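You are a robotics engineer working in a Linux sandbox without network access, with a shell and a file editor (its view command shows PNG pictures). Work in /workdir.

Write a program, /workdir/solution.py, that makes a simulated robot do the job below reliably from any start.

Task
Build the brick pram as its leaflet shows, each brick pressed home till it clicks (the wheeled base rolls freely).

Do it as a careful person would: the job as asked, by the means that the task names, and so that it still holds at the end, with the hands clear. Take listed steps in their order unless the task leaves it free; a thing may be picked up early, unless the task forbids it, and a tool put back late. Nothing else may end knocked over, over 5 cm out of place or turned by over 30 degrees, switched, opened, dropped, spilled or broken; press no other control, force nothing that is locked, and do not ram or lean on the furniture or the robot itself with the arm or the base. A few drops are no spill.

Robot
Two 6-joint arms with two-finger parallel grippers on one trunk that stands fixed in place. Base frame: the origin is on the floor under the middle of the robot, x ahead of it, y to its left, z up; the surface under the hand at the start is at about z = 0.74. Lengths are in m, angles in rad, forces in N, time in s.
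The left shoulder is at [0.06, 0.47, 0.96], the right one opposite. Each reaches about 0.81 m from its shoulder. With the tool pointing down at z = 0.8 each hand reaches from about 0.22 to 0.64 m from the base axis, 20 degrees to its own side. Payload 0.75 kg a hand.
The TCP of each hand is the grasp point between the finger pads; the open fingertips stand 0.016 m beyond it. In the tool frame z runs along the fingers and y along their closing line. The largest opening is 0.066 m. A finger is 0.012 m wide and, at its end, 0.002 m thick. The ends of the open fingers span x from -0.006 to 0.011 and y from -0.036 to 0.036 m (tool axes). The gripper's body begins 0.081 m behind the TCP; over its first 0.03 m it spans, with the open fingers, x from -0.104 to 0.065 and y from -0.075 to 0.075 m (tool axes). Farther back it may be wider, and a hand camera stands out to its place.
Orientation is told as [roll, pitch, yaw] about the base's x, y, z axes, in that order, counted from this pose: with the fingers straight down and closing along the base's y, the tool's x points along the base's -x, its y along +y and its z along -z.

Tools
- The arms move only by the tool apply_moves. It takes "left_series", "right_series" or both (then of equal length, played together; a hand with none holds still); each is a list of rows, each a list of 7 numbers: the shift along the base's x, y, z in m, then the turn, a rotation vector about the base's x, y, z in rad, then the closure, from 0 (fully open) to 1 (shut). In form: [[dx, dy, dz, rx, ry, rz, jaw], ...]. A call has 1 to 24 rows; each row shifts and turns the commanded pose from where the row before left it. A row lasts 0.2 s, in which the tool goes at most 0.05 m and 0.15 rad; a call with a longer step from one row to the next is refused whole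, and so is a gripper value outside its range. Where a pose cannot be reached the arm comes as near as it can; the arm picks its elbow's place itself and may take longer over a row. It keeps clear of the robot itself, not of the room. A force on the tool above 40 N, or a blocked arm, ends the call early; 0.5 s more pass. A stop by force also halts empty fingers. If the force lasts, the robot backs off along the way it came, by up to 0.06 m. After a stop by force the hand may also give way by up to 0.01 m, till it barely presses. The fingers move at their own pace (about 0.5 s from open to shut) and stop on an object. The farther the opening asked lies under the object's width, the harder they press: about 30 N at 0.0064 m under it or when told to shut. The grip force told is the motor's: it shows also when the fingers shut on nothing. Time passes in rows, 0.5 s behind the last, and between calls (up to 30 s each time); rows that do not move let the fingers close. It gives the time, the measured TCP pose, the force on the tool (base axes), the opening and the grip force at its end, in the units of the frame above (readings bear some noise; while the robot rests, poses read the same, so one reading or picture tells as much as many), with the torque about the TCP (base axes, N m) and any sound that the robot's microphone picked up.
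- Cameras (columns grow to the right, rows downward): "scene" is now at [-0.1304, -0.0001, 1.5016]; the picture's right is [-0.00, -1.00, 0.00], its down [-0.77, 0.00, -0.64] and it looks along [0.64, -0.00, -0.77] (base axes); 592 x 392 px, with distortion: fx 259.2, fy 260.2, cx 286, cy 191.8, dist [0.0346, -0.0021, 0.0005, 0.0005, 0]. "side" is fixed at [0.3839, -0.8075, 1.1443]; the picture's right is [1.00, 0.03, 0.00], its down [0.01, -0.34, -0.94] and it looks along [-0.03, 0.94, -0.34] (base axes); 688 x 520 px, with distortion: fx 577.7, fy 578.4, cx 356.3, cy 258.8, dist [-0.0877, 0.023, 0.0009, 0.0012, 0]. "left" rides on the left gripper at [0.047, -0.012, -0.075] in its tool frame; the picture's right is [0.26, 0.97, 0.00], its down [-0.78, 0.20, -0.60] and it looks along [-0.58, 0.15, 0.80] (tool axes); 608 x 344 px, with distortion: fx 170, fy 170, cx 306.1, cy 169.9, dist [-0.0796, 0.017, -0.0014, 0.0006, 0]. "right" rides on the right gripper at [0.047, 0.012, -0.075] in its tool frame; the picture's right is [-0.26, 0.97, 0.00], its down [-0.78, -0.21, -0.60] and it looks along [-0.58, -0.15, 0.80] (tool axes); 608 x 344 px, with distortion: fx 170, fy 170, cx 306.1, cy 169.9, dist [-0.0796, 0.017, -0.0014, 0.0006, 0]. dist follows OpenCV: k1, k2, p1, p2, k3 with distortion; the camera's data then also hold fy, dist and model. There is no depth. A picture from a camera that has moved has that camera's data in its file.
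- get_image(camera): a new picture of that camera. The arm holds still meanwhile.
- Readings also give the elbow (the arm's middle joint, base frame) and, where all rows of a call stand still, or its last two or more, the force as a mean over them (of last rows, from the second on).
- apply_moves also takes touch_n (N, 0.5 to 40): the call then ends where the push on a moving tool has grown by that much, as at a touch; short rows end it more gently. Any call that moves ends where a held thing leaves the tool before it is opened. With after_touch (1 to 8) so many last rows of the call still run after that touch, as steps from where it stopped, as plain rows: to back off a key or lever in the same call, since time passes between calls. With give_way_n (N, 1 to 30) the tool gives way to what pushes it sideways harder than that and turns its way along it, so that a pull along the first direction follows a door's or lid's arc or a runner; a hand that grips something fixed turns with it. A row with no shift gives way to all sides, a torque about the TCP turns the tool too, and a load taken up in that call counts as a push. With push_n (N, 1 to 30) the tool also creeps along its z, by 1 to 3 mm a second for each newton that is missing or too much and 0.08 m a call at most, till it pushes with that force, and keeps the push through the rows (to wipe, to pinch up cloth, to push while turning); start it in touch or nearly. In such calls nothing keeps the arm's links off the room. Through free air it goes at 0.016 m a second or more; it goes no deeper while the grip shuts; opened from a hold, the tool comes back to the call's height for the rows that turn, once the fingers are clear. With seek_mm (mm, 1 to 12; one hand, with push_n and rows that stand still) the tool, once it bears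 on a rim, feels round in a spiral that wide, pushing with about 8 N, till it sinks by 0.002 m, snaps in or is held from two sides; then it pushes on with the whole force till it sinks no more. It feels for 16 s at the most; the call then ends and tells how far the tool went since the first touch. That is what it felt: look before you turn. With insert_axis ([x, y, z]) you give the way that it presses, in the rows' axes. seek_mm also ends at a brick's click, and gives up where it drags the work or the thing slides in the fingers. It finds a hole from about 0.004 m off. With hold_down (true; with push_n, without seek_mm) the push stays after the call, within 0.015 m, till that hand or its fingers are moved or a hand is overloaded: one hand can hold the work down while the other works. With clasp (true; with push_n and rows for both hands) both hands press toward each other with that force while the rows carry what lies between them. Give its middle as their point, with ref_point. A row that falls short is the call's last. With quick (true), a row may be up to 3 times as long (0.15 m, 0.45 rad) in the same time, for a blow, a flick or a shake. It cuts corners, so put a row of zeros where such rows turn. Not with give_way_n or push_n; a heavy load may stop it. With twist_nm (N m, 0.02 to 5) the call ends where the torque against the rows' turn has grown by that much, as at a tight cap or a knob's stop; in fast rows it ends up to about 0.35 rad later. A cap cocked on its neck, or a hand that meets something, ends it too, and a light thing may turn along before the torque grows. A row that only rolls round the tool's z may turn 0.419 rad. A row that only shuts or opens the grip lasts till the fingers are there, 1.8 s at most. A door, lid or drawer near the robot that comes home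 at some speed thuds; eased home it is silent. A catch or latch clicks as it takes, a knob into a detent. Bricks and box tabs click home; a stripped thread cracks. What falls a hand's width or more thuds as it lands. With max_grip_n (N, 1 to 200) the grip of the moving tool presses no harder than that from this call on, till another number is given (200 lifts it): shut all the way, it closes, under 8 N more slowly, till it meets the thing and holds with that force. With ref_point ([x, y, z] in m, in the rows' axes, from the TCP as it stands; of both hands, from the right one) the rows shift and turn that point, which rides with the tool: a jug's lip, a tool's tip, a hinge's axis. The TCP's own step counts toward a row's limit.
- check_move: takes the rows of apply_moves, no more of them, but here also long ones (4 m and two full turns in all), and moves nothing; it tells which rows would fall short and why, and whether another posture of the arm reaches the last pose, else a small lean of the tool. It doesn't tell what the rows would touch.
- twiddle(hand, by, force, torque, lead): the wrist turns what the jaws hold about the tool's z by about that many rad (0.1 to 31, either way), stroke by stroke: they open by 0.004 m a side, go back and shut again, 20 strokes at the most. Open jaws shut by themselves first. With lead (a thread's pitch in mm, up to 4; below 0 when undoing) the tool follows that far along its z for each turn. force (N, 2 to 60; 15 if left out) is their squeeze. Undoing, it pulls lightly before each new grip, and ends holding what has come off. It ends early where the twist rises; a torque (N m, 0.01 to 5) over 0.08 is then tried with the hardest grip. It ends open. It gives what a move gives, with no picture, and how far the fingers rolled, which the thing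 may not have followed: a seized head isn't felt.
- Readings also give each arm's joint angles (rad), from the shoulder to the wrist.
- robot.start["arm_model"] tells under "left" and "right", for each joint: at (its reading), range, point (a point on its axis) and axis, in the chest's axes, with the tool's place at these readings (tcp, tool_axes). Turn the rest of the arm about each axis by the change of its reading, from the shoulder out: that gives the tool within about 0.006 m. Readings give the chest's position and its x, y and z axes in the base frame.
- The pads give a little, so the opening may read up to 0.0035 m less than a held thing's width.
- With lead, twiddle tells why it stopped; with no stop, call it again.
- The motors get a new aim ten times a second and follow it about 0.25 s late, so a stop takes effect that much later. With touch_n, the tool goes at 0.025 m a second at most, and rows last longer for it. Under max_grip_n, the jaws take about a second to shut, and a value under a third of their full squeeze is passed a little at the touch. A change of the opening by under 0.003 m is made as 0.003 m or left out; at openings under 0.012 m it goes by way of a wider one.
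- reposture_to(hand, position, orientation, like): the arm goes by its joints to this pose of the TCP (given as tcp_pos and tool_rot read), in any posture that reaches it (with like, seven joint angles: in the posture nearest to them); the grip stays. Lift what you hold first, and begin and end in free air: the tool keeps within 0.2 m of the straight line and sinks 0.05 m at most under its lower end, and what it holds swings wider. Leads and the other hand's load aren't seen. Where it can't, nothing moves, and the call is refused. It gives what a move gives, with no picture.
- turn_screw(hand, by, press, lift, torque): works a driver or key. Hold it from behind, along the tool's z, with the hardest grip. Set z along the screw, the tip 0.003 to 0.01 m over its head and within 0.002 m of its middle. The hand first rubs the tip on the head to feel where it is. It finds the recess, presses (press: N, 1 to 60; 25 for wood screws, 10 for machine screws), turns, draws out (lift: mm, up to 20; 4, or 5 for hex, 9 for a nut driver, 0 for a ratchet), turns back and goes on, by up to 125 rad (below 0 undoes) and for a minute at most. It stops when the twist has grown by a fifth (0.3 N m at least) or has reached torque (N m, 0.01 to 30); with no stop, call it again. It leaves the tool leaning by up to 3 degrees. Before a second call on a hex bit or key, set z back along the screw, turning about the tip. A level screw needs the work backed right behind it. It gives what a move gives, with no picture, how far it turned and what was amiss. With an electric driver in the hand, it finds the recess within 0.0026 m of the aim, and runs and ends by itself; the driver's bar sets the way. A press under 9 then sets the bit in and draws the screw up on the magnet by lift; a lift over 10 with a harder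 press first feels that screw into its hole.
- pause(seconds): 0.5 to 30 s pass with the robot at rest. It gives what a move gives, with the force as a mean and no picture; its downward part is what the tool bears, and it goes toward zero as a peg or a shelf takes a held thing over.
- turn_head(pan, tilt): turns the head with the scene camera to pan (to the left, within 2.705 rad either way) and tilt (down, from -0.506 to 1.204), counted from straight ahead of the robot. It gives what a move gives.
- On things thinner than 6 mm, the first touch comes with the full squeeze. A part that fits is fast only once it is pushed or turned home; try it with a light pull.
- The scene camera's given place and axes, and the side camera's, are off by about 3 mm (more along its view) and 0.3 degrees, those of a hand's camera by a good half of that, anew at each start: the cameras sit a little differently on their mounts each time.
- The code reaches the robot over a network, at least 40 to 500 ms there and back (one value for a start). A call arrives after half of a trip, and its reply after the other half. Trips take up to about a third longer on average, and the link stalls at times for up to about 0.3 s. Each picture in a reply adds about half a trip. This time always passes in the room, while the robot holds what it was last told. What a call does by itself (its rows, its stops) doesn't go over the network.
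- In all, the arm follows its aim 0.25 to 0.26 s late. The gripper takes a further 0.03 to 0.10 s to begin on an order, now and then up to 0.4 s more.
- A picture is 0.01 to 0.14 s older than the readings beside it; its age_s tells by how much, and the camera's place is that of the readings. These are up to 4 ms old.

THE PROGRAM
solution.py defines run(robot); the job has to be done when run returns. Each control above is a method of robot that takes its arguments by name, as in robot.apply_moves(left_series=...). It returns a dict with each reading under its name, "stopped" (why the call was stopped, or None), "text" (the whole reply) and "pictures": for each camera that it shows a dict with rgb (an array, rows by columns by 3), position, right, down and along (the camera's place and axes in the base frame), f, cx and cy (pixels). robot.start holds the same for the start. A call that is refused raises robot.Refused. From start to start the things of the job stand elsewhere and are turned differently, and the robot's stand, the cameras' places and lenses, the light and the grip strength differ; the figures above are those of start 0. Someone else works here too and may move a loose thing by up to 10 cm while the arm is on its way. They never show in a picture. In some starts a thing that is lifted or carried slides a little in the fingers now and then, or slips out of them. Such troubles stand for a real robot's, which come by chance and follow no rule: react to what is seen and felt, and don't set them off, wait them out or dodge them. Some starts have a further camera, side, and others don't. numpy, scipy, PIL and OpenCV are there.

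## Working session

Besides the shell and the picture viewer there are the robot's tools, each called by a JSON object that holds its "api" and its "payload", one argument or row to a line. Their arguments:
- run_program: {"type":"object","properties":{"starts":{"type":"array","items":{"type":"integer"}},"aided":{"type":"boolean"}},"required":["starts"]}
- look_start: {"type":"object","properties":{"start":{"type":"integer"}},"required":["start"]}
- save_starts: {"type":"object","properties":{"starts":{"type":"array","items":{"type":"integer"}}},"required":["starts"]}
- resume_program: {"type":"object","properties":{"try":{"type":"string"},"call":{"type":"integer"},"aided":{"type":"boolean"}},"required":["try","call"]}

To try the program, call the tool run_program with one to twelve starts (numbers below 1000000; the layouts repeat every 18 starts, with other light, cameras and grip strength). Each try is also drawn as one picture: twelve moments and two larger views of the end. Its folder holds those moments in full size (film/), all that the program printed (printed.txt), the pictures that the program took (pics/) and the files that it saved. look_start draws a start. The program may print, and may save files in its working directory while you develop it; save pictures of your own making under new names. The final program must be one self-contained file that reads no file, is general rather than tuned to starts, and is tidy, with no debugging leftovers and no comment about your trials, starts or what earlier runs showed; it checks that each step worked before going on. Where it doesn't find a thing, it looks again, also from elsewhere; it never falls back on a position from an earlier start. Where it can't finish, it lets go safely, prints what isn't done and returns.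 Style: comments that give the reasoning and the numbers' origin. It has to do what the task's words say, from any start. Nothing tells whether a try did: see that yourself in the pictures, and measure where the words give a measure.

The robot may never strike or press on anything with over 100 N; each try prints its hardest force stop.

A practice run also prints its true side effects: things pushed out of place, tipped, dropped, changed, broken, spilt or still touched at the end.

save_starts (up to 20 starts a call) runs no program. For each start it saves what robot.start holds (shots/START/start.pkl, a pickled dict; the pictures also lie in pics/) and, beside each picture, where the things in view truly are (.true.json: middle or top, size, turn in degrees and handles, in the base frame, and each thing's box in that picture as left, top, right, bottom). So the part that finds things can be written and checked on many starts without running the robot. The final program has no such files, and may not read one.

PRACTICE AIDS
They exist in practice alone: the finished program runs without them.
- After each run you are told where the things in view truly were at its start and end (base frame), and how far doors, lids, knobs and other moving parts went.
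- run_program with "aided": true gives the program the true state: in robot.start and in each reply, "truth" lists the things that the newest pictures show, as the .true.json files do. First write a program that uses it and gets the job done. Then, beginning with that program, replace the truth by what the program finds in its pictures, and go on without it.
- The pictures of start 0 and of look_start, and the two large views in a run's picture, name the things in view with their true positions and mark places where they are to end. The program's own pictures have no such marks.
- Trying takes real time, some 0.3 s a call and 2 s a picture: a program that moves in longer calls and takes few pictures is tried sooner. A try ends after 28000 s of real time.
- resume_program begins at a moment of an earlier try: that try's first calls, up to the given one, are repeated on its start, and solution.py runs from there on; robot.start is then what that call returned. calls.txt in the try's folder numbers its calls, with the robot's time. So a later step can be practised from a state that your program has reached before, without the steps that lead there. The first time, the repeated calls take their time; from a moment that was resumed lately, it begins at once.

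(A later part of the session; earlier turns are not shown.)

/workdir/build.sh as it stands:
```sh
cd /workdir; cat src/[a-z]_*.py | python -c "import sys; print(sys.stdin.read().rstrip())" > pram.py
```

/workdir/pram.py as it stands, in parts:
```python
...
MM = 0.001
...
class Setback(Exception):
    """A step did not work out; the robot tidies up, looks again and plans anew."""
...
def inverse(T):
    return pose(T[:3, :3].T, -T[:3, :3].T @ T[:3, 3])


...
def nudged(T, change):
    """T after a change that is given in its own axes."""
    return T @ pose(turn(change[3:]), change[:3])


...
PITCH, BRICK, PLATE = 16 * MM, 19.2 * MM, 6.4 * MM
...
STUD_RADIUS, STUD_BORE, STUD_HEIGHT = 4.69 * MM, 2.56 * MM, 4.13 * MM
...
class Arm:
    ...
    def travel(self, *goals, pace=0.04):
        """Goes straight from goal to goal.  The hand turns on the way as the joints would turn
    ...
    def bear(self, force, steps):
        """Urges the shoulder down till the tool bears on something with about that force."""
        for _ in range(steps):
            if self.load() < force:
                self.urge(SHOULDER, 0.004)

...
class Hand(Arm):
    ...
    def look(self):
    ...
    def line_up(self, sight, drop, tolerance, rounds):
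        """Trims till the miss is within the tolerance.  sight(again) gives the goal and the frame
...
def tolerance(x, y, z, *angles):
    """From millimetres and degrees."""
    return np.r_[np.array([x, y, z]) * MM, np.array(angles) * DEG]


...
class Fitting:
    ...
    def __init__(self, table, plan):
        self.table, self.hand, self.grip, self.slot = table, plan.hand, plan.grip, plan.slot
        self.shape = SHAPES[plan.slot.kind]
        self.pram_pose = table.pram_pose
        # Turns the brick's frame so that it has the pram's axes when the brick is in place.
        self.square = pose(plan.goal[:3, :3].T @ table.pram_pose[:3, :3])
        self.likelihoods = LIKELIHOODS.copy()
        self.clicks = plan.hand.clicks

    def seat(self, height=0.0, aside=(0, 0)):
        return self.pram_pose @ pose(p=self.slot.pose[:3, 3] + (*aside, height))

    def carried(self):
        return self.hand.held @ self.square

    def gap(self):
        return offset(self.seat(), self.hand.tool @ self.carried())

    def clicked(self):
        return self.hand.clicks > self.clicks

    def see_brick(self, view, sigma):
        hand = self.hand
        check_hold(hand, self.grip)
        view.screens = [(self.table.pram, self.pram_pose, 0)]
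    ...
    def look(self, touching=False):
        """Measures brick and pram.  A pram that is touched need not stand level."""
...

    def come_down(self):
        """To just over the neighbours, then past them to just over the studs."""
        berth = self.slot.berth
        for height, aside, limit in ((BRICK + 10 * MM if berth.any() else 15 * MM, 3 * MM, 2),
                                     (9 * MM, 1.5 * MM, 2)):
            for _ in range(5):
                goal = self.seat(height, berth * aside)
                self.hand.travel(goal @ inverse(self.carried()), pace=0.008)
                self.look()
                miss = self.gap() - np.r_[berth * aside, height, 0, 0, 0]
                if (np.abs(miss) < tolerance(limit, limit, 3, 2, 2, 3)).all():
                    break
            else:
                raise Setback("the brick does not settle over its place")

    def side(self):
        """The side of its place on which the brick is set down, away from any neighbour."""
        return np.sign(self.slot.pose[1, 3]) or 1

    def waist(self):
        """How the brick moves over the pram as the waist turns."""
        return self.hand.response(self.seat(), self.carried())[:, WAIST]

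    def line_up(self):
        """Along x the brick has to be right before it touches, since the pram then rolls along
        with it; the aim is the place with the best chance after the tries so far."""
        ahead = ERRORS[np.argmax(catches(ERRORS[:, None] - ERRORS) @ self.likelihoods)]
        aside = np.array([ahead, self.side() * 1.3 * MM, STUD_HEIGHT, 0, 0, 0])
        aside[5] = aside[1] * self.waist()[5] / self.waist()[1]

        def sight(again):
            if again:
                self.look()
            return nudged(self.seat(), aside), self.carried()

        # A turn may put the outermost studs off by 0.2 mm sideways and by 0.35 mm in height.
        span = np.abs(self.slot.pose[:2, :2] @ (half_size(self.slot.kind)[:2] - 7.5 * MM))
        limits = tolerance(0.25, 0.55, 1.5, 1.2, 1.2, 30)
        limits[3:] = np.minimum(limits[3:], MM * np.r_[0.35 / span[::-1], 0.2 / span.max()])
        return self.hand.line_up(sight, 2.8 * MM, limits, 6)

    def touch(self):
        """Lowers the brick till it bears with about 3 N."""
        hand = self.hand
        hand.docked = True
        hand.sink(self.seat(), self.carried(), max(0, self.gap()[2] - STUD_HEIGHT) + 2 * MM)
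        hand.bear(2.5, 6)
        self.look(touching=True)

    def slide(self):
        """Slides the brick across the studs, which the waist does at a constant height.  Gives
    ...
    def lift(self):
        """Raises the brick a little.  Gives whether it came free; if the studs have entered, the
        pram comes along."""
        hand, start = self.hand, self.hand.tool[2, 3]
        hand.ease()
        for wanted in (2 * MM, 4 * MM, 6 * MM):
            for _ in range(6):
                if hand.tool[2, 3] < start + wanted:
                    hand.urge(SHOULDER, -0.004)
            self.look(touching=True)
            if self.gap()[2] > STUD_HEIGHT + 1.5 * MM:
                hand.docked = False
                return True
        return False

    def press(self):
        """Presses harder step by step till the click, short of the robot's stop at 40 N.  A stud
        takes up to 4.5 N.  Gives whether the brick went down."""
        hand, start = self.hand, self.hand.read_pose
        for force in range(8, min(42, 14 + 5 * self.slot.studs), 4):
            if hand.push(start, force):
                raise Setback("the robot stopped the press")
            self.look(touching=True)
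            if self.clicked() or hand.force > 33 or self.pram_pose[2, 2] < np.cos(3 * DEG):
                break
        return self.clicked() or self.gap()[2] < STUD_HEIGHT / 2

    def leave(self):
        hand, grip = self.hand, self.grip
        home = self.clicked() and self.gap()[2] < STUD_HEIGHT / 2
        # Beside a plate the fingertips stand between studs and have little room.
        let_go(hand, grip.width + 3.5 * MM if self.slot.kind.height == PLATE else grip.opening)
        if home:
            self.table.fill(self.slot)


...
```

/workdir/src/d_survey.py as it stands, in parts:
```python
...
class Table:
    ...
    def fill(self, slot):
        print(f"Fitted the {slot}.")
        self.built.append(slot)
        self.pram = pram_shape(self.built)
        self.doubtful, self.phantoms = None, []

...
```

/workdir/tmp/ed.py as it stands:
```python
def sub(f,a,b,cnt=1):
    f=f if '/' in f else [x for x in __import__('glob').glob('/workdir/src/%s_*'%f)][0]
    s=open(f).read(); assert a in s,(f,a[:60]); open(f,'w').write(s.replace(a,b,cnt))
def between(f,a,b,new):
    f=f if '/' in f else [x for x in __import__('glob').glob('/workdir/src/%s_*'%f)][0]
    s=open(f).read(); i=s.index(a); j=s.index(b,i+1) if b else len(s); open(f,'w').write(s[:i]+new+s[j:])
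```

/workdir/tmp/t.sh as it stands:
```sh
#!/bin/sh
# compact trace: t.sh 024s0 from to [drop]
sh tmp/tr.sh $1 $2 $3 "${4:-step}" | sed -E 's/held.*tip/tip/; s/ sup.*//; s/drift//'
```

```bash
cd /workdir && cat > tmp/e1.py <<'EOF'
import sys; sys.path.insert(0,'tmp')
from ed import *
between('h','    def come_down(self):','    def side(self):','''    def sight(self, place):
        """For Hand.line_up, toward a place that is given from the seat."""
        def sight(again):
            if again:
                self.look()
            return nudged(self.seat(), place), self.carried()
        return sight

    def come_down(self):
        """To just over the neighbours, then past them to just over the studs."""
        berth = self.slot.berth
        for height, aside in ((BRICK + 11 * MM if berth.any() else 17 * MM, 3 * MM),
                              (10 * MM, 1.8 * MM)):
            place = np.r_[berth * aside, height, 0, 0, 0]
            self.hand.travel(nudged(self.seat(), place) @ inverse(self.carried()), pace=0.008)
            self.look()
            if not self.hand.line_up(self.sight(place), 0, tolerance(1.8, 1.8, 4, 2, 2, 2.5), 7):
                raise Setback("the brick does not settle over its place")

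''')
between('h','        aside = np.array([ahead','        # A turn may put','''        place = np.array([ahead, self.side() * 1.7 * MM, STUD_HEIGHT, 0, 0, 0])
        place[5] = place[1] * self.waist()[5] / self.waist()[1]
''')
sub('h','tolerance(0.25, 0.55, 1.5, 1.2, 1.2, 30)','tolerance(0.25, 0.95, 2.2, 1.2, 1.2, 30)')
sub('h','return self.hand.line_up(sight, 2.8 * MM, limits, 6)','return self.hand.line_up(self.sight(place), 3.6 * MM, limits, 6)')
sub('h','''        hand.bear(2.5, 6)
        self.look(touching=True)
''','''        hand.bear(2.5, 6)
        self.look(touching=True)
        self.touched_at = min(self.gap()[2], STUD_HEIGHT + MM)
''')
sub('h','''        self.clicks = plan.hand.clicks

''','''        self.clicks = plan.hand.clicks
        # Heights are seen up to 1.3 mm off, so they are judged against that seen on the studs.
        self.touched_at = STUD_HEIGHT

''')
sub('h','''    def clicked(self):
        return self.hand.clicks > self.clicks
''','''    def clicked(self):
        return self.hand.clicks > self.clicks

    def sunk(self):
        return self.gap()[2] < self.touched_at - STUD_HEIGHT / 2
''')
sub('h','if self.gap()[2] > STUD_HEIGHT + 1.5 * MM:','if self.gap()[2] > self.touched_at + 1.8 * MM:')
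sub('h','return self.clicked() or self.gap()[2] < STUD_HEIGHT / 2','return self.clicked() or self.sunk()')
sub('h','home = self.clicked() and self.gap()[2] < STUD_HEIGHT / 2','home = self.clicked() and self.sunk()')
EOF
python tmp/e1.py && sh build.sh && cat > solution.py <<'EOF'
import sys; sys.path.insert(0,'/workdir/tmp')
import dev
def run(robot): dev.run(robot,stop_after=14,max_setbacks=3)
EOF
cp solution.py tmp/wrap_normal.py; cat tmp/tr.sh; sed -n 1,40p tmp/tsurvey.py
```

```text
#!/bin/sh
# tr.sh 021s0 from to [pattern to drop]
R=runs/$(echo $1 | sed 's/s/_start/')
awk -v a=$2 -v b=$3 '{ if (match($0,/^ +[0-9]+ (gap|pick|near)/)) c=$1; else if ($1=="==") c=$3; else if ($1=="survey") c=$2; if (c>=a && c<=b) print }' $R/trace.txt | grep -v -E "mount|${4:-zzzz}" | sed -E 's/ +/ /g' | cut -c1-190
import sys,pickle,json,time; sys.path.insert(0,'/workdir')
from pram import *
np.set_printoptions(precision=3,suppress=True,linewidth=200)
NAME={'blue two-by-four brick':BLUE_2X4,'white two-by-four brick':WHITE_2X4,'white two-by-two brick':WHITE_2X2,'pink two-by-two building plate':PINK_PLATE,'blue one-by-four brick':BLUE_1X4,'red two-by-four brick':RED_2X4,'red two-by-four sloped brick':RED_SLOPE,'yellow round brick':YELLOW_ROUND,'yellow one-by-four brick':YELLOW_1X4,'black one-by-four building plate':BLACK_PLATE}
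def check(t,truth):
    out=[];worst=0;wy=0
    b=[x for x in truth if 'base' in x['name']]
    if b: b=b[0]; out.append('pram %.0f %.0f %.0fdeg'%(*(t.pram_pose[:2,3]-b['centre'][:2])*1e3,np.degrees(np.arctan2(t.pram_pose[1,0],t.pram_pose[0,0]))-b['yaw']))
    for it in t.items:
        x=min([x for x in truth if x['name'] in NAME],key=lambda x:np.linalg.norm(it.middle()[:2]-x['centre'][:2])); d=np.linalg.norm(it.middle()[:2]-x['centre'][:2])*1e3
        per=360/len(symmetries(it.kind)) if it.kind!=RED_SLOPE else 180
        dy=(np.degrees(np.arctan2(it.pose[1,0],it.pose[0,0]))-x['yaw']+(0 if 'slope' in x['name'] else 90)+per/2)%per-per/2
        if it.kind.form=='round' or not it.upright(): dy=0
        if NAME[x['name']]!=it.kind or d>15 or abs(dy)>15: out.append('%s->%s d%.0f y%.0f'%(NAME[x['name']].name,it.kind.name,d,dy))
        else: worst=max(worst,d); wy=max(wy,abs(dy))
    if len(t.items)<len(t.missing()):
        for x in truth:
            if x['name'] in NAME and (not b or np.linalg.norm(np.array(x['centre'][:2])-b['centre'][:2])>0.055) and min([9]+[np.linalg.norm(it.middle()[:2]-x['centre'][:2]) for it in t.items])>0.02: out.append('MISSED %s %s'%(NAME[x['name']].name,x['centre']))
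    return '%d/%d worst %.0fmm %.0fdeg '%(len(t.items),len(t.missing()),worst,wy)+'; '.join(out)
if __name__=='__main__':
  for s in range(18):
    st=pickle.load(open(f'shots/{s}/start.pkl','rb')); v=View(st['pictures']['scene']); truth=json.load(open(f'shots/{s}/pics/000_scene.true.json'))['things']
    t=Table(); t0=time.time()
    try: t.survey(v); print(s,'%.1fs'%(time.time()-t0),t.board.min(0),t.board.max(0),check(t,truth))
    except Setback as e: print(s,e)
```

{"api": "run_program", "payload": {
  "starts": [0,1,4],
  "aided": true
}}

```text
start 0: the program ran to its end; ended at 2294 s after 1636 calls; force stops 1, the hardest at 47 N; side effects: none; picture: runs/028_start0/film.png
truly, at the start (base frame, m): dark grey wheeled base middle [0.416, 0.023, 0.767], turned 2.0 degrees; blue two-by-four brick middle [0.403, -0.299, 0.761], turned 98.0 degrees; white two-by-four brick middle [0.327, 0.243, 0.761], turned 92.0 degrees; blue two-by-four brick middle [0.391, 0.215, 0.761], turned 94.0 degrees; white two-by-two brick middle [0.389, 0.363, 0.761], turned 95.0 degrees; pink two-by-two building plate middle [0.394, 0.296, 0.754], turned 87.0 degrees; blue one-by-four brick middle [0.423, -0.217, 0.761], turned 138.0 degrees; blue one-by-four brick middle [0.279, -0.152, 0.761], turned 92.0 degrees; red two-by-four brick middle [0.406, -0.145, 0.761], turned 93.0 degrees; red two-by-four brick middle [0.326, 0.342, 0.761], turned 93.0 degrees; red two-by-four sloped brick middle [0.338, -0.15, 0.761], turned 3.0 degrees; yellow round brick middle [0.269, 0.369, 0.761], turned -90.0 degrees; yellow round brick middle [0.276, -0.222, 0.761], turned 115.0 degrees; yellow one-by-four brick middle [0.27, 0.192, 0.761], turned 92.0 degrees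; black one-by-four building plate middle [0.269, 0.293, 0.754], turned -90.0 degrees; toy wheel middle [0.381, 0.063, 0.763], turned to 0.0 degrees (shut 0.0, open 360.0)
truly, at the end (base frame, m): dark grey wheeled base middle [0.338, -0.004, 0.767], turned -2.0 degrees; blue two-by-four brick middle [0.306, -0.002, 0.793], turned 88.0 degrees; white two-by-four brick middle [0.338, -0.004, 0.793], turned 88.0 degrees; blue two-by-four brick middle [0.37, -0.005, 0.793], turned 88.0 degrees; white two-by-two brick middle [0.338, -0.004, 0.812], turned 88.0 degrees; pink two-by-two building plate middle [0.37, -0.005, 0.806], turned 88.0 degrees; blue one-by-four brick middle [0.355, 0.02, 0.812], turned 178.0 degrees; blue one-by-four brick middle [0.353, -0.028, 0.812], turned -2.0 degrees; red two-by-four brick middle [0.306, -0.002, 0.812], turned 88.0 degrees; red two-by-four brick middle [0.306, -0.002, 0.831], turned -92.0 degrees; red two-by-four sloped brick middle [0.306, -0.002, 0.85], turned 178.0 degrees; yellow round brick middle [0.494, 0.049, 0.757], turned 149.0 degrees; yellow round brick middle [0.377, -0.029, 0.831], turned 93.0 degrees; yellow one-by-four brick middle [0.27, 0.191, 0.761], turned 92.0 degrees; black one-by-four building plate middle [0.269, 0.292, 0.754], turned -90.0 degrees
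truly, parts that move: toy wheel turns from 0 (shut) to 360 (open) degrees: 0 at the start, -79.9 to 305.4 on the way, 250.5 at the end
910 Setback at the blue 1x4 of step 4: the brick does not go onto its studs.
1576 Setback at the yellow round of step 8: it is not where it was.
1592 Setback at the yellow round of step 8: from close by it is a yellow round that lies otherwise.
1635 Setback at the yellow round of step 8: the next brick is not in view or out of reach.
1636 Setback at the yellow round of step 8: the next brick is not in view or out of reach.
1636 Not fitted: yellow round of step 8, yellow 1x4 of step 9, black 1x4 plate of step 10
built 11 {'move': 982, 'pic': 654, 'calls': 1636} 3994s

start 1: the program ran to its end; ended at 1501 s after 990 calls; force stops 3, the hardest at 48 N; side effects: pram is still touched; picture: runs/028_start1/film.png
truly, at the start (base frame, m): dark grey wheeled base middle [0.458, -0.028, 0.767], turned 1.0 degrees; blue two-by-four brick middle [0.407, -0.316, 0.761], turned 146.0 degrees; white two-by-four brick middle [0.371, 0.193, 0.761], turned 92.0 degrees; blue two-by-four brick middle [0.436, 0.164, 0.761], turned 94.0 degrees; white two-by-two brick middle [0.436, 0.312, 0.761], turned 94.0 degrees; pink two-by-two building plate middle [0.44, 0.245, 0.754], turned 87.0 degrees; blue one-by-four brick middle [0.321, -0.298, 0.761], turned 88.0 degrees; blue one-by-four brick middle [0.319, -0.202, 0.761], turned 92.0 degrees; red two-by-four brick middle [0.446, -0.196, 0.761], turned 92.0 degrees; red two-by-four brick middle [0.372, 0.292, 0.761], turned 92.0 degrees; red two-by-four sloped brick middle [0.378, -0.2, 0.761], turned 2.0 degrees; yellow round brick middle [0.315, 0.32, 0.761],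 turned -90.0 degrees; yellow round brick middle [0.321, -0.371, 0.761], turned 93.0 degrees; yellow one-by-four brick middle [0.314, 0.142, 0.761], turned 91.0 degrees; black one-by-four building plate middle [0.315, 0.244, 0.754], turned -91.0 degrees; toy wheel middle [0.424, 0.012, 0.763], turned to 0.0 degrees (shut 0.0, open 360.0)
truly, at the end (base frame, m): dark grey wheeled base middle [0.236, 0.03, 0.753], turned 4.0 degrees; blue two-by-four brick middle [0.2, 0.027, 0.773], turned -86.0 degrees; white two-by-four brick middle [0.232, 0.029, 0.778], turned 94.0 degrees; blue two-by-four brick middle [0.263, 0.032, 0.783], turned 94.0 degrees; white two-by-two brick middle [0.229, 0.029, 0.797], turned 94.0 degrees; pink two-by-two building plate middle [0.261, 0.032, 0.796], turned 94.0 degrees; blue one-by-four brick middle [0.242, 0.054, 0.799], turned 4.0 degrees; blue one-by-four brick middle [0.246, 0.006, 0.8], turned 4.0 degrees; red two-by-four brick middle [0.197, 0.027, 0.792], turned 94.0 degrees; red two-by-four brick middle [0.194, 0.027, 0.811], turned 94.0 degrees; red two-by-four sloped brick middle [0.191, 0.026, 0.829], turned -176.0 degrees; yellow round brick middle [0.262, 0.056, 0.825], turned -64.0 degrees; yellow round brick middle [0.267, 0.008, 0.822], turned 109.0 degrees; yellow one-by-four brick middle [0.314, 0.142, 0.761], turned 91.0 degrees; black one-by-four building plate middle [0.315, 0.243, 0.754], turned -91.0 degrees
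truly, parts that move: toy wheel turns from 0 (shut) to 360 (open) degrees: 0 at the start, -403.7 to 75.7 on the way, -391.8 at the end
188 Setback at the blue 2x4 of step 2: it is not where it was.
749 Setback at the red slope of step 7: the robot stopped the press.
982 Setback at the yellow round of step 8: it is not where it was.
989 Setback at the yellow round of step 8: the next brick is not in view or out of reach.
990 Setback at the yellow round of step 8: the next brick is not in view or out of reach.
990 Not fitted: yellow round of step 8, yellow round of step 8, yellow 1x4 of step 9, black 1x4 plate of step 10
built 10 {'move': 613, 'pic': 377, 'calls': 990} 2585s

start 4: the program ran to its end; ended at 1718 s after 1493 calls; force stops 0; side effects: none; picture: runs/028_start4/film.png
truly, at the start (base frame, m): dark grey wheeled base middle [0.46, -0.03, 0.767], turned 0.0 degrees; blue two-by-four brick middle [0.353, -0.444, 0.752], turned -163.0 degrees; white two-by-four brick middle [0.377, 0.192, 0.761], turned 91.0 degrees; blue two-by-four brick middle [0.441, 0.163, 0.761], turned 93.0 degrees; white two-by-two brick middle [0.443, 0.311, 0.761], turned 94.0 degrees; pink two-by-two building plate middle [0.446, 0.243, 0.754], turned 86.0 degrees; blue one-by-four brick middle [0.315, -0.355, 0.761], turned -155.0 degrees; blue one-by-four brick middle [0.319, -0.202, 0.761], turned 91.0 degrees; red two-by-four brick middle [0.446, -0.197, 0.761], turned 91.0 degrees; red two-by-four brick middle [0.379, 0.291, 0.761], turned 91.0 degrees; red two-by-four sloped brick middle [0.378, -0.201, 0.761], turned 2.0 degrees; yellow round brick middle [0.323, 0.32, 0.761], turned -91.0 degrees; yellow round brick middle [0.417, -0.26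, 0.761], turned -176.0 degrees; yellow one-by-four brick middle [0.319, 0.143, 0.761], turned 90.0 degrees; black one-by-four building plate middle [0.321, 0.244, 0.754], turned -92.0 degrees; toy wheel middle [0.427, 0.01, 0.763], turned to 0.0 degrees (shut 0.0, open 360.0)
truly, at the end (base frame, m): dark grey wheeled base middle [0.434, -0.008, 0.767], turned -2.0 degrees; blue two-by-four brick middle [0.402, -0.007, 0.793], turned -92.0 degrees; white two-by-four brick middle [0.434, -0.008, 0.793], turned 88.0 degrees; blue two-by-four brick middle [0.466, -0.009, 0.793], turned 88.0 degrees; white two-by-two brick middle [0.434, -0.008, 0.812], turned 88.0 degrees; pink two-by-two building plate middle [0.466, -0.009, 0.805], turned 88.0 degrees; blue one-by-four brick middle [0.451, 0.016, 0.812], turned 178.0 degrees; blue one-by-four brick middle [0.45, -0.032, 0.812], turned -2.0 degrees; red two-by-four brick middle [0.402, -0.007, 0.812], turned 88.0 degrees; red two-by-four brick middle [0.402, -0.007, 0.831], turned 88.0 degrees; red two-by-four sloped brick middle [0.403, -0.007, 0.85], turned 178.0 degrees; yellow round brick middle [0.323, 0.32, 0.761], turned -91.0 degrees; yellow round brick middle [0.473, -0.033, 0.831], turned -179.0 degrees; yellow one-by-four brick middle [0.319, 0.142, 0.761], turned 90.0 degrees; black one-by-four building plate middle [0.321, 0.244, 0.754], turned -92.0 degrees
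truly, parts that move: toy wheel turns from 0 (shut) to 360 (open) degrees: 0 at the start, -510.5 to 180.9 on the way, -471.1 at the end
762 Setback at the blue 1x4 of step 4: the brick does not go onto its studs.
990 Setback at the blue 1x4 of step 4: the brick does not go onto its studs.
1372 Setback at the yellow round of step 8: it is not where it was.
1472 Setback at the yellow round of step 8: it is not where it was.
1480 Setback at the yellow round of step 8: it is not where it was.
1488 Setback at the yellow round of step 8: too little of it is in view.
1493 Not fitted: yellow round of step 8, yellow round of step 8, yellow 1x4 of step 9, black 1x4 plate of step 10
built 10 {'move': 889, 'pic': 604, 'calls': 1493} 3089s
```

```bash
cd /workdir && for s in 0 1 4; do echo "--- $s"; grep -E "^==|^>>" runs/028_start$s/trace.txt | sed -E 's/ +/ /g; s/real [0-9]+s://; s/Fitted the/OK/' | cut -c1-110; done
```

```text
--- 0
== call 6  left wheeled base -> None tilt 20 camside [0.9 0. ] stretch 509
== call 56  left white 2x4 -> [0. 0. 0.] tilt 20 camside [-0. -0.9] stretch 481
>> OK white 2x4 of step 2.
== call 103  left blue 2x4 -> [32. 0. 0.] tilt 20 camside [ 0.9 -0. ] stretch 510
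>> OK blue 2x4 of step 2.
== call 204  right blue 2x4 -> [-32. 0. 0.] tilt 20 camside [ 0.9 -0. ] stretch 508
== call 349  left wheeled base -> [-32. 0. 0.] tilt 20 camside [ 0.9 -0. ] stretch 500
>> OK blue 2x4 of step 2.
== call 379  left pink 2x2 plate -> [32. 0. 19.2] tilt 20 camside [ 0.9 -0. ] stretch 524
>> OK pink 2x2 plate of step 3.
== call 444  left white 2x2 -> [ 0. 0. 19.2] tilt 20 camside [ 0.9 -0.1] stretch 509
>> OK white 2x2 of step 3.
== call 543  right blue 1x4 -> [ 16. -24. 19.2] tilt 20 camside [0. 0.9] stretch 486
== call 615  left wheeled base -> [ 16. -24. 19.2] tilt 20 camside [-0. -0.9] stretch 497
>> OK blue 1x4 of step 4.
== call 636  right blue 1x4 -> [16. 24. 19.2] tilt 20 camside [0. 0.9] stretch 521
>> Setback at the blue 1x4 of step 4: the brick does not go onto its studs.
== call 929  right blue 1x4 -> None tilt 20 camside [-0.8 0.5] stretch 488
== call 955  right blue 1x4 -> [16. 24. 19.2] tilt 28 camside [0. 0.9] stretch 531
>> OK blue 1x4 of step 4.
== call 1040  right red 2x4 -> [-32. 0. 19.2] tilt 20 camside [ 0.9 -0. ] stretch 535
== call 1107  left wheeled base -> [-32. 0. 19.2] tilt 20 camside [ 0.9 -0. ] stretch 527
>> OK red 2x4 of step 5.
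== call 1136  left red 2x4 -> [-32. 0. 38.4] tilt 20 camside [ 0.9 -0.1] stretch 533
== call 1237  left wheeled base -> [-32. 0. 38.4] tilt 20 camside [ 0.9 -0.1] stretch 527
>> OK red 2x4 of step 6.
== call 1262  right red slope -> [-32. 0. 57.6] tilt 20 camside [ 0.9 -0.1] stretch 540
>> OK red slope of step 7.
== call 1369  right yellow round -> [ 40. -24. 38.4] tilt 20 camside [0.1 0.9] stretch 537
>> OK yellow round of step 8.
== call 1432  left yellow round -> [40. 24. 38.4] tilt 35 camside [-0.1 -0.8] stretch 531
>> Setback at the yellow round of step 8: it is not where it was.
== call 1583  left wheeled base -> [40. 24. 38.4] tilt 28 camside [-0.1 -0.9] stretch 532
== call 1590  left yellow round -> [40. 24. 38.4] tilt 28 camside [-0.1 -0.9] stretch 531
>> Setback at the yellow round of step 8: from close by it is a yellow round that lies otherwise.
== call 1599  left wheeled base -> None tilt 20 camside [0.9 0. ] stretch 506
>> Setback at the yellow round of step 8: the next brick is not in view or out of reach.
>> Setback at the yellow round of step 8: the next brick is not in view or out of reach.
>> Not fitted: yellow round of step 8, yellow 1x4 of step 9, black 1x4 plate of step 10
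--- 1
== call 6  right wheeled base -> None tilt 20 camside [0.9 0. ] stretch 512
== call 51  left white 2x4 -> [0. 0. 0.] tilt 20 camside [ 0. -0.9] stretch 490
>> OK white 2x4 of step 2.
== call 94  left blue 2x4 -> [32. 0. 0.] tilt 20 camside [0.9 0. ] stretch 522
== call 163  left wheeled base -> [32. 0. 0.] tilt 20 camside [ 0.9 -0. ] stretch 518
>> OK blue 2x4 of step 2.
== call 186  right blue 2x4 -> [-32. 0. 0.] tilt 20 camside [ 0.9 -0. ] stretch 501
>> Setback at the blue 2x4 of step 2: it is not where it was.
== call 195  right blue 2x4 -> [-32. 0. 0.] tilt 20 camside [ 0.9 -0. ] stretch 501
== call 257  left wheeled base -> [-32. 0. 0.] tilt 20 camside [ 0.9 -0. ] stretch 486
>> OK blue 2x4 of step 2.
== call 279  left pink 2x2 plate -> [32. 0. 19.2] tilt 20 camside [ 0.9 -0. ] stretch 511
>> OK pink 2x2 plate of step 3.
== call 347  left white 2x2 -> [ 0. 0. 19.2] tilt 20 camside [ 0.9 -0. ] stretch 507
>> OK white 2x2 of step 3.
== call 401  right blue 1x4 -> [ 16. -24. 19.2] tilt 20 camside [0. 0.9] stretch 497
>> OK blue 1x4 of step 4.
== call 455  right blue 1x4 -> [16. 24. 19.2] tilt 20 camside [0. 0.9] stretch 519
>> OK blue 1x4 of step 4.
== call 533  right red 2x4 -> [-32. 0. 19.2] tilt 20 camside [ 0.9 -0. ] stretch 519
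>> OK red 2x4 of step 5.
== call 603  left red 2x4 -> [-32. 0. 38.4] tilt 20 camside [0.9 0. ] stretch 498
== call 669  left wheeled base -> [-32. 0. 38.4] tilt 20 camside [ 0.9 -0. ] stretch 497
>> OK red 2x4 of step 6.
== call 694  right red slope -> [-32. 0. 57.6] tilt 20 camside [0.9 0.1] stretch 520
>> Setback at the red slope of step 7: the robot stopped the press.
== call 756  left wheeled base -> [-32. 0. 57.6] tilt 20 camside [0.9 0.1] stretch 515
>> OK red slope of step 7.
== call 780  left yellow round -> [40. 24. 38.4] tilt 20 camside [-0.1 -0.9] stretch 513
== call 867  left wheeled base -> [40. 24. 38.4] tilt 20 camside [-0.2 -0.9] stretch 510
== call 874  right yellow round -> [ 40. -24. 38.4] tilt 20 camside [0.2 0.9] stretch 483
== call 965  left wheeled base -> [ 40. -24. 38.4] tilt 20 camside [-0.2 -0.9] stretch 529
>> Setback at the yellow round of step 8: it is not where it was.
>> Setback at the yellow round of step 8: the next brick is not in view or out of reach.
>> Setback at the yellow round of step 8: the next brick is not in view or out of reach.
>> Not fitted: yellow round of step 8, yellow round of step 8, yellow 1x4 of step 9, black 1x4 plate of step 1
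--- 4
== call 6  right wheeled base -> None tilt 20 camside [0.9 0. ] stretch 518
== call 39  left white 2x4 -> [0. 0. 0.] tilt 20 camside [ 0. -0.9] stretch 493
>> OK white 2x4 of step 2.
== call 87  left blue 2x4 -> [32. 0. 0.] tilt 20 camside [ 0.9 -0. ] stretch 532
== call 178  left wheeled base -> [32. 0. 0.] tilt 20 camside [0.9 0. ] stretch 528
>> OK blue 2x4 of step 2.
== call 206  right blue 2x4 -> [-32. 0. 0.] tilt 20 camside [0.9 0. ] stretch 511
== call 273  left wheeled base -> [-32. 0. 0.] tilt 20 camside [ 0.9 -0. ] stretch 507
>> OK blue 2x4 of step 2.
== call 297  left pink 2x2 plate -> [32. 0. 19.2] tilt 20 camside [ 0.9 -0. ] stretch 524
== call 356  left wheeled base -> [32. 0. 19.2] tilt 20 camside [0.9 0. ] stretch 526
>> OK pink 2x2 plate of step 3.
== call 381  left white 2x2 -> [ 0. 0. 19.2] tilt 20 camside [0.9 0. ] stretch 514
>> OK white 2x2 of step 3.
== call 424  right blue 1x4 -> [ 16. -24. 19.2] tilt 20 camside [0. 0.9] stretch 482
>> OK blue 1x4 of step 4.
== call 480  right blue 1x4 -> [16. 24. 19.2] tilt 20 camside [-0. 0.9] stretch 517
>> Setback at the blue 1x4 of step 4: the brick does not go onto its studs.
== call 775  right blue 1x4 -> [16. 24. 19.2] tilt 20 camside [-0.1 0.9] stretch 536
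>> Setback at the blue 1x4 of step 4: the brick does not go onto its studs.
== call 1003  right blue 1x4 -> [16. 24. 19.2] tilt 28 camside [-0.1 0.9] stretch 525
>> OK blue 1x4 of step 4.
== call 1145  right red 2x4 -> [-32. 0. 19.2] tilt 20 camside [0.9 0.1] stretch 503
>> OK red 2x4 of step 5.
== call 1198  left red 2x4 -> [-32. 0. 38.4] tilt 28 camside [0.9 0.2] stretch 542
>> OK red 2x4 of step 6.
== call 1251  right red slope -> [-32. 0. 57.6] tilt 20 camside [0.9 0.2] stretch 501
>> OK red slope of step 7.
== call 1302  right yellow round -> [ 40. -24. 38.4] tilt 20 camside [-0.2 0.9] stretch 519
== call 1357  right wheeled base -> [ 40. -24. 38.4] tilt 20 camside [-0.1 0.9] stretch 522
>> Setback at the yellow round of step 8: it is not where it was.
== call 1379  left wheeled base -> [ 40. -24. 38.4] tilt 20 camside [-0. -0.9] stretch 488
== call 1404  left wheeled base -> None tilt 20 camside [0.9 0. ] stretch 516
== call 1470  left yellow round -> [40. 24. 38.4] tilt 20 camside [-0. -0.9] stretch 541
>> Setback at the yellow round of step 8: it is not where it was.
== call 1478  right yellow round -> [ 40. -24. 38.4] tilt 28 camside [0. 0.9] stretch 531
>> Setback at the yellow round of step 8: it is not where it was.
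== call 1486  left yellow round -> [40. 24. 38.4] tilt 20 camside [-0. -0.9] stretch 541
>> Setback at the yellow round of step 8: too little of it is in view.
>> Not fitted: yellow round of step 8, yellow round of step 8, yellow 1x4 of step 9, black 1x4 plate of step 1
```

View /workdir/runs/028_start0/film.png

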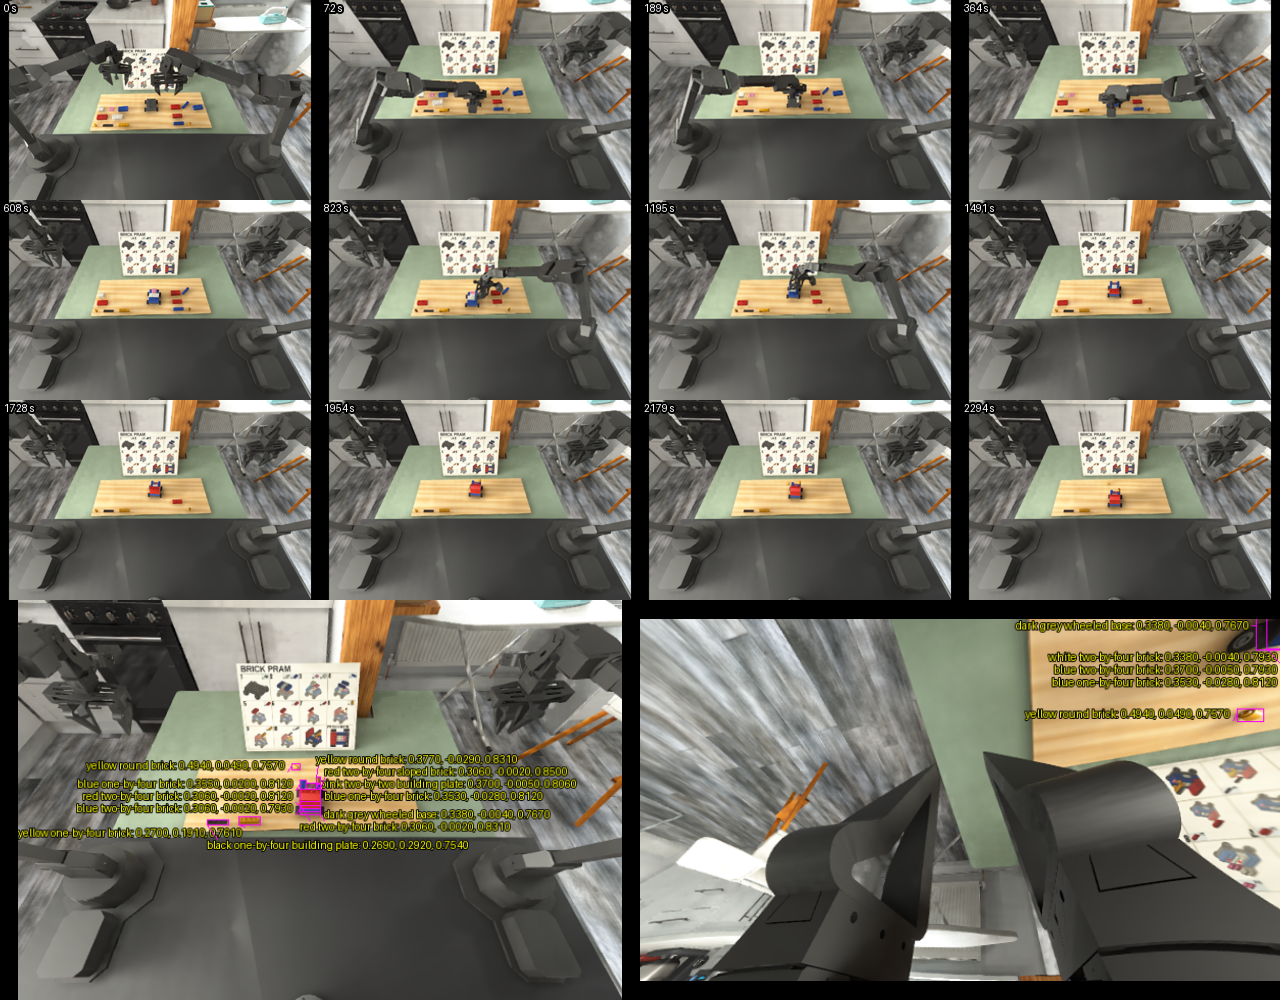

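```bash
cd /workdir && sh tmp/t.sh 028s0 650 790 "step|urge|pick" | cut -c1-90
```

```text
 sink 5.4
 661 gap 0.63 -3.87 40.92 -0.35 -1.60 3.56 load 1.4 tip -0.0 0.0
 663 gap 0.99 2.58 31.13 -0.23 -0.42 0.06 load 1.6 tip 0.0 -0.0
 665 gap 1.12 -0.46 9.03 -1.05 -0.24 0.12 load 0.2 tip 0.0 -0.0
 667 gap 1.37 0.07 8.86 -1.35 -0.31 0.21 load -1.2 tip -0.0 0.0
 669 gap 1.01 2.08 7.56 -0.93 -0.29 0.33 load -1.6 tip -0.0 -0.0
 671 gap 0.90 1.50 6.96 -1.47 -0.33 0.37 load -1.8 tip -0.0 0.0
 673 gap 1.61 2.15 7.44 -1.89 -0.35 0.20 load -1.9 tip 0.0 -0.0
 675 gap 1.01 2.60 8.87 -1.10 -0.87 0.55 load -21.9 tip 0.0 0.0
 677 gap 0.13 2.08 5.82 -0.97 -0.71 0.08 load 0.7 tip -0.0 -0.0
 line_up -> True
 sink 3.7
 680 gap -0.26 0.86 4.01 -2.23 -1.14 0.44 load 2.9 tip 0.2 0.6
 682 gap -0.25 -0.57 4.36 -2.39 -0.63 0.17 load 2.2 tip -0.3 0.2
 684 gap -0.28 -0.92 4.20 -2.59 -0.39 -0.15 load 1.6 tip -0.3 0.1
 slide -> False
 690 gap 0.66 -0.28 7.65 -3.18 -0.66 0.29 load -21.7 tip -0.0 0.1
 lift -> True
 692 gap 2.91 1.95 7.55 -0.52 -0.67 -0.07 load -21.1 tip 0.0 0.0
 694 gap 2.00 1.39 7.16 -0.84 -0.44 0.07 load -20.5 tip 0.0 0.0
 696 gap 1.62 1.36 7.60 -1.07 -0.21 0.02 load -20.0 tip -0.0 -0.0
 698 gap 0.67 1.38 8.48 -1.31 -0.25 0.48 load -19.7 tip -0.0 -0.0
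 700 gap 1.82 2.77 8.67 -1.60 -0.68 0.41 load -19.4 tip 0.0 0.0
 702 gap 0.89 3.04 8.96 -1.66 -0.38 0.55 load -18.8 tip -0.0 -0.0
 line_up -> False
 704 gap 2.73 0.75 7.66 0.12 -0.05 -0.01 load -20.9 tip -0.0 0.0
 706 gap 0.69 1.74 4.93 0.26 0.64 0.54 load -1.0 tip 0.0 -0.0
 708 gap 0.85 2.07 7.33 -0.08 0.62 0.54 load -21.8 tip 0.0 0.0
 line_up -> True
 sink 5.2
 711 gap 0.08 2.05 4.68 -0.35 -0.15 0.51 load 3.2 tip 0.0 0.8
 713 gap 0.15 0.98 4.57 -0.20 -0.25 0.24 load 2.4 tip 0.1 0.8
 715 gap 0.21 -1.45 4.05 -0.12 -0.02 -0.65 load 1.8 tip 0.1 0.8
 slide -> False
 722 gap 1.00 0.06 10.25 0.12 0.40 0.27 load -20.6 tip 0.2 0.1
 lift -> True
 724 gap 1.70 1.65 6.85 -0.10 0.56 0.30 load 0.0 tip 0.0 -0.0
 726 gap 0.67 3.77 7.72 0.17 0.57 0.78 load -1.5 tip -0.0 0.0
 728 gap 0.67 1.56 6.93 -0.45 0.68 0.97 load -22.6 tip -0.0 -0.0
 730 gap 1.81 1.61 6.22 -0.10 0.21 0.53 load -21.9 tip -0.0 0.0
 732 gap 1.20 2.01 6.74 -0.11 0.44 0.29 load -21.1 tip 0.0 -0.0
 734 gap 1.01 1.79 7.19 -0.26 0.55 0.39 load -21.0 tip -0.0 -0.0
 line_up -> True
 sink 5.1
 736 gap -0.28 2.02 4.63 0.14 0.31 0.61 load 2.5 tip -0.1 0.1
 738 gap -0.28 0.91 4.69 0.02 0.31 0.49 load 1.2 tip 0.0 0.3
 740 gap -0.26 0.26 4.66 -0.11 0.45 0.09 load 0.8 tip 0.0 -0.1
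 742 gap -0.29 -1.67 4.36 0.19 0.61 -0.30 load 0.4 tip 0.0 0.0
 slide -> False
 748 gap -0.24 -0.70 6.95 0.18 0.41 0.50 load -21.5 tip 0.0 -0.1
 lift -> True
 750 gap 1.62 3.23 6.25 0.51 0.31 0.63 load -2.4 tip 0.0 -0.0
 752 gap 2.28 2.86 6.24 0.48 0.41 0.28 load -23.2 tip -0.0 0.0
 754 gap 1.62 1.93 6.19 0.26 0.62 0.30 load -22.0 tip 0.0 -0.0
 756 gap 1.49 1.59 6.68 0.16 0.70 0.42 load -21.6 tip -0.0 0.0
 758 gap 1.33 1.33 6.98 -0.08 0.68 0.52 load -21.1 tip 0.0 0.0
 760 gap 1.63 3.71 8.93 0.22 0.42 0.66 load -20.8 tip 0.0 0.0
 line_up -> False
 762 gap 1.37 1.72 7.71 0.26 0.32 0.67 load -20.4 tip -0.0 -0.0
 764 gap 0.33 1.05 7.85 -0.08 0.85 0.23 load -20.0 tip -0.0 -0.0
 766 gap 2.66 4.09 7.24 0.06 0.39 0.23 load -3.2 tip 0.0 0.0
 768 gap 1.43 3.21 6.31 0.13 0.55 0.60 load -24.4 tip -0.0 -0.0
 770 gap 1.76 2.38 6.31 0.23 0.35 0.66 load -22.9 tip -0.0 0.0
 772 gap 1.11 2.43 6.48 0.35 0.59 0.63 load -21.8 tip 0.0 -0.0
 line_up -> True
 sink 4.4
 776 gap 0.66 1.86 4.79 0.55 0.60 0.34 load 3.7 tip -0.0 0.1
 778 gap 0.71 0.91 4.94 0.56 0.33 0.30 load 2.7 tip 0.0 0.4
 780 gap 0.82 -1.03 4.67 0.68 0.65 -0.63 load 2.3 tip -0.0 0.1
 slide -> False
 786 gap 0.96 -0.98 7.07 0.85 0.55 -0.75 load -21.6 tip 0.0 0.1
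 lift -> True
 788 gap 0.08 1.70 8.52 -0.30 -0.22 0.33 load -1.5 tip 0.0 0.0
 790 gap -0.71 2.67 7.46 -0.32 -0.40 0.64 load -1.8 tip -0.0 0.0
```

```bash
cd /workdir && cat > tmp/att.py <<'EOF'
"""one line per attempt: att.py 028s0 [from to]"""
import sys,re,glob
for a in [x for x in sys.argv[1:] if not x.isdigit() or len(x)==3 and x[0]=='0']:
  for R in sorted(glob.glob('runs/'+(a.replace('s','_start') if 's' in a else a+'_*'))):
    nums=[int(x) for x in sys.argv[2:] if x.isdigit() and not (len(x)==3 and x[0]=='0')]
    lo,hi=(nums+[0,99999])[:2] if nums else (0,99999)
    print('--',R); c=0; mode=None; out=''; nl=0
    for l in open(R+'/trace.txt'):
        w=l.split()
        if not w: continue
        if w[0]=='==':
            c=int(w[2]); 
            if out and lo<=c<=hi+300: print(out)
            out=''; mode='line'; nl=0
            if lo<=c<=hi: print('==',c,' '.join(w[5:]).replace('camside','').replace('stretch','')[:70])
        if len(w)>2 and w[1] in('gap','pick'): c=int(w[0])
        if not lo<=c<=hi: continue
        if len(w)>2 and w[1]=='gap':
            g=[float(x) for x in w[2:8]]; ld=float(w[9])
            if mode=='line': nl+=1
            elif mode=='touch': out='  %d n%d x%.2f r%.1f p%.1f w%.1f y/z/N:'%(c,nl,g[0],g[3],g[4],g[5])+' %.1f/%.1f/%.0f'%(g[1],g[2],ld); mode='slide'; nl=0
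            elif mode=='slide': out+=' %.1f/%.1f/%.0f'%(g[1],g[2],ld); last=g
            elif mode=='press': out+=' %.1f'%g[2]; last=g
        if w[0]=='line_up' and w[2]=='True': mode='touch'
        if w[0]=='slide':
            if w[2]=='True': mode='press'; out+=' IN(x%.2f) press'%last[0]
            else: mode='lift'
        if w[0]=='lift': out+=' lift' if w[2]=='True' else ' STUCK'; mode='line' if w[2]=='True' else 'press'
        if w[0]=='!!' and 'click' in l: out+=' CLICK'
        if w[0]=='press': out+=' '+w[2]+' end(%.2f %.2f)'%tuple(last[:2]); mode='lift'
        if w[0]=='lift' and w[2]=='True' or w[0]=='press' and w[2]=='True': print(out); out=''
        if w[0]=='>>' and 'Setback' in l: print(out,l.strip()[-45:]); out=''
EOF
python tmp/att.py 028s0 | cut -c1-170 | grep -v "wheeled"
```

```text
-- runs/028_start0
== 56 left white 2x4 -> [0. 0. 0.] tilt 20  [-0. -0.9]  481
  82 n7 x-0.18 r0.1 p0.7 w0.4 y/z/N: 2.0/4.9/3 1.3/4.9/3 -0.3/3.8/2 IN(x-0.16) press 3.6 3.5 3.4 0.9 CLICK 0.8 True end(-0.20 -0.23)
== 103 left blue 2x4 -> [32. 0. 0.] tilt 20  [ 0.9 -0. ]  510
  172 n20 x0.30 r0.0 p0.2 w-0.3 y/z/N: -0.0/3.5/3 -0.1/3.2/3 -0.1/3.3/3 -0.2/3.2/2 -0.1/3.1/2 IN(x0.25) press 2.7 2.6 2.4 2.3 1.0 0.2 -0.0 CLICK -0.3 True end(-0.36 -0.06
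== 204 right blue 2x4 -> [-32. 0. 0.] tilt 20  [ 0.9 -0. ]  508
  245 n10 x-0.18 r-0.6 p-0.9 w0.5 y/z/N: 1.2/4.7/4 0.1/4.5/3 -0.7/4.3/3 -0.7/4.3/3 -0.7/4.2/3 -0.8/4.2/3 lift
  277 n7 x0.11 r-0.5 p0.3 w0.5 y/z/N: 0.7/4.8/3 0.5/4.7/3 -0.5/4.4/2 -0.8/4.5/2 lift
  298 n4 x-0.12 r-0.7 p-1.0 w0.1 y/z/N: 0.5/4.5/4 0.5/4.3/4 -0.3/4.2/3 -0.8/4.3/2 lift
  319 n4 x0.11 r-0.1 p-0.3 w0.4 y/z/N: 4.5/4.3/3 3.9/4.1/2 2.3/4.1/2 0.0/2.8/1 IN(x0.87) press 2.5 2.2 1.2 1.1 0.2 0.1 -0.2 -0.2 True end(0.75 0.02)
 CLICK
== 379 left pink 2x2 plate -> [32. 0. 19.2] tilt 20  [ 0.9 -0. ]  524
  422 n13 x0.34 r0.1 p0.4 w-0.2 y/z/N: 1.5/5.0/4 1.4/5.0/4 -0.7/3.3/2 IN(x-0.32) press 2.7 1.2 0.9 0.4 CLICK 0.4 True end(-0.25 0.09)
== 444 left white 2x2 -> [ 0. 0. 19.2] tilt 20  [ 0.9 -0.1]  509
  506 n23 x1.01 r0.4 p-0.7 w1.0 y/z/N: 1.0/6.5/3 0.3/6.7/3 -0.8/6.9/2 lift
  519 n1 x-0.36 r0.8 p-0.3 w0.8 y/z/N: 1.9/5.5/5 0.7/5.5/4 0.5/5.3/4 -0.4/3.6/2 IN(x-0.15) press 1.6 1.7 1.4 1.1 CLICK 0.3 True end(0.44 0.16)
== 543 right blue 1x4 -> [ 16. -24. 19.2] tilt 20  [0. 0.9]  486
  584 n13 x0.43 r-0.6 p0.1 w-0.1 y/z/N: -0.9/4.1/3 -0.8/3.5/3 -0.7/3.7/2 -0.9/3.3/2 -0.8/3.6/2 -0.7/3.6/1 IN(x0.63) press 2.9 1.3 1.2 0.7 0.4 0.6 0.5 True end(0.51 -0.73)
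 CLICK
== 636 right blue 1x4 -> [16. 24. 19.2] tilt 20  [0. 0.9]  521
  680 n9 x-0.26 r-2.2 p-1.1 w0.4 y/z/N: 0.9/4.0/3 -0.6/4.4/2 -0.9/4.2/2 lift
  711 n9 x0.08 r-0.3 p-0.1 w0.5 y/z/N: 2.0/4.7/3 1.0/4.6/2 -1.4/4.0/2 lift
  736 n6 x-0.28 r0.1 p0.3 w0.6 y/z/N: 2.0/4.6/2 0.9/4.7/1 0.3/4.7/1 -1.7/4.4/0 lift
  776 n12 x0.66 r0.6 p0.6 w0.3 y/z/N: 1.9/4.8/4 0.9/4.9/3 -1.0/4.7/2 lift
  797 n3 x-0.28 r-0.5 p-0.2 w0.2 y/z/N: 3.3/4.6/4 2.3/4.6/3 0.2/4.8/3 0.1/4.8/2 -0.1/4.8/1 -0.9/4.6/1 lift
  819 n1 x-1.96 r0.2 p0.1 w-0.2 y/z/N: 2.1/4.8/3 lift
  863 n18 x-0.58 r-0.2 p0.0 w0.0 y/z/N: 2.0/4.7/3 0.9/4.9/2 -0.7/4.7/2 lift
  884 n4 x1.03 r0.6 p0.3 w0.1 y/z/N: 3.1/4.6/3 1.8/4.7/1 -0.1/4.7/0 -0.0/4.8/0 -0.1/4.9/0 -0.1/4.7/-0 IN(x1.13) press 4.7 4.7 4.8 4.8 4.9 4.6 4.4 False end(1.21 1.24) lif
 step 4: the brick does not go onto its studs.
== 929 right blue 1x4 -> None tilt 20  [-0.8 0.5]  488
== 955 right blue 1x4 -> [16. 24. 19.2] tilt 28  [0. 0.9]  531
  1017 n19 x0.10 r-0.5 p-0.6 w0.3 y/z/N: 3.3/4.6/4 3.3/4.3/4 1.3/4.4/3 0.1/3.6/2 IN(x0.50) press 1.6 1.0 0.8 0.8 CLICK 0.1 True end(0.50 -1.42)
== 1040 right red 2x4 -> [-32. 0. 19.2] tilt 20  [ 0.9 -0. ]  535
  1075 n8 x0.46 r-0.2 p0.2 w0.5 y/z/N: 2.9/4.2/3 1.0/3.8/2 0.2/3.8/1 0.2/3.8/1 -0.0/3.9/0 -0.0/3.8/0 IN(x0.66) press 3.6 3.5 2.1 1.9 -0.1 -0.2 -0.3 True end(0.91 0.32)
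== 1136 left red 2x4 -> [-32. 0. 38.4] tilt 20  [ 0.9 -0.1]  533
  1162 n3 x-0.65 r0.1 p-0.3 w0.1 y/z/N: 0.9/4.0/4 0.9/4.1/3 0.1/3.9/3 -0.8/4.0/3 lift
  1195 n9 x1.55 r0.8 p-0.5 w0.3 y/z/N: 1.7/4.2/3 lift
  1207 n3 x0.93 r0.5 p-0.7 w0.1 y/z/N: 2.4/4.0/4 2.3/3.9/4 0.8/4.1/2 0.8/3.8/2 -0.1/2.4/2 IN(x0.60) press 2.2 1.8 0.3 0.1 0.1 -0.1 -0.3 True end(0.49 0.01)
 CLICK
== 1262 right red slope -> [-32. 0. 57.6] tilt 20  [ 0.9 -0.1]  540
  1329 n19 x0.38 r-0.7 p-0.3 w0.3 y/z/N: 2.5/4.1/3 1.5/4.0/2 -0.3/3.9/1 -0.5/4.1/1 -0.5/4.0/1 -1.0/4.1/1 lift
  1350 n2 x0.08 r-0.6 p-1.0 w0.3 y/z/N: 2.4/4.2/3 2.0/4.3/2 -0.0/3.6/2 IN(x0.19) press 3.0 3.1 3.0 CLICK 0.3 True end(0.22 -0.07)
== 1369 right yellow round -> [ 40. -24. 38.4] tilt 20  [0.1 0.9]  537
  1401 n10 x1.25 r-0.8 p0.7 w0.6 y/z/N: -1.0/5.3/3 lift
  1408 n0 x0.77 r-1.0 p0.7 w0.8 y/z/N: -1.1/5.5/3 -0.0/5.4/2 1.2/5.4/2 lift
  1421 n1 x-0.25 r0.2 p-0.2 w-4.0 y/z/N: -1.2/5.9/6 CLICK 0.2/1.7/2 IN(x-0.05) press 1.6 True end(-0.06 0.25)
== 1432 left yellow round -> [40. 24. 38.4] tilt 35  [-0.1 -0.8]  531
  1467 n10 x-0.11 r-0.9 p0.5 w-0.7 y/z/N: 0.9/3.6/3 0.9/3.6/2 -2.7/3.5/2 lift
  1487 n4 x-0.42 r-1.4 p0.7 w-0.5 y/z/N: 2.0/4.2/3 1.9/4.2/3 0.6/4.2/2 -0.3/4.2/2 -2.6/3.8/2 lift
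  1506 n3 x-0.66 r-0.8 p0.1 w-1.8 y/z/N: 2.7/4.5/4 2.7/4.5/4 1.6/4.4/4 -2.4/4.4/3 lift
  1555 n16 x1.95 r-0.0 p-0.5 w-0.9 y/z/N: 0.3/4.0/4 lift
  1574 n4 x0.61 r0.1 p-3.4 w-0.5 y/z/N: 0.6/4.2/3 llow round of step 8: it is not where it was.
== 1590 left yellow round -> [40. 24. 38.4] tilt 28  [-0.1 -0.9]  531
  by it is a yellow round that lies otherwise.
 he next brick is not in view or out of reach.
 he next brick is not in view or out of reach.
```

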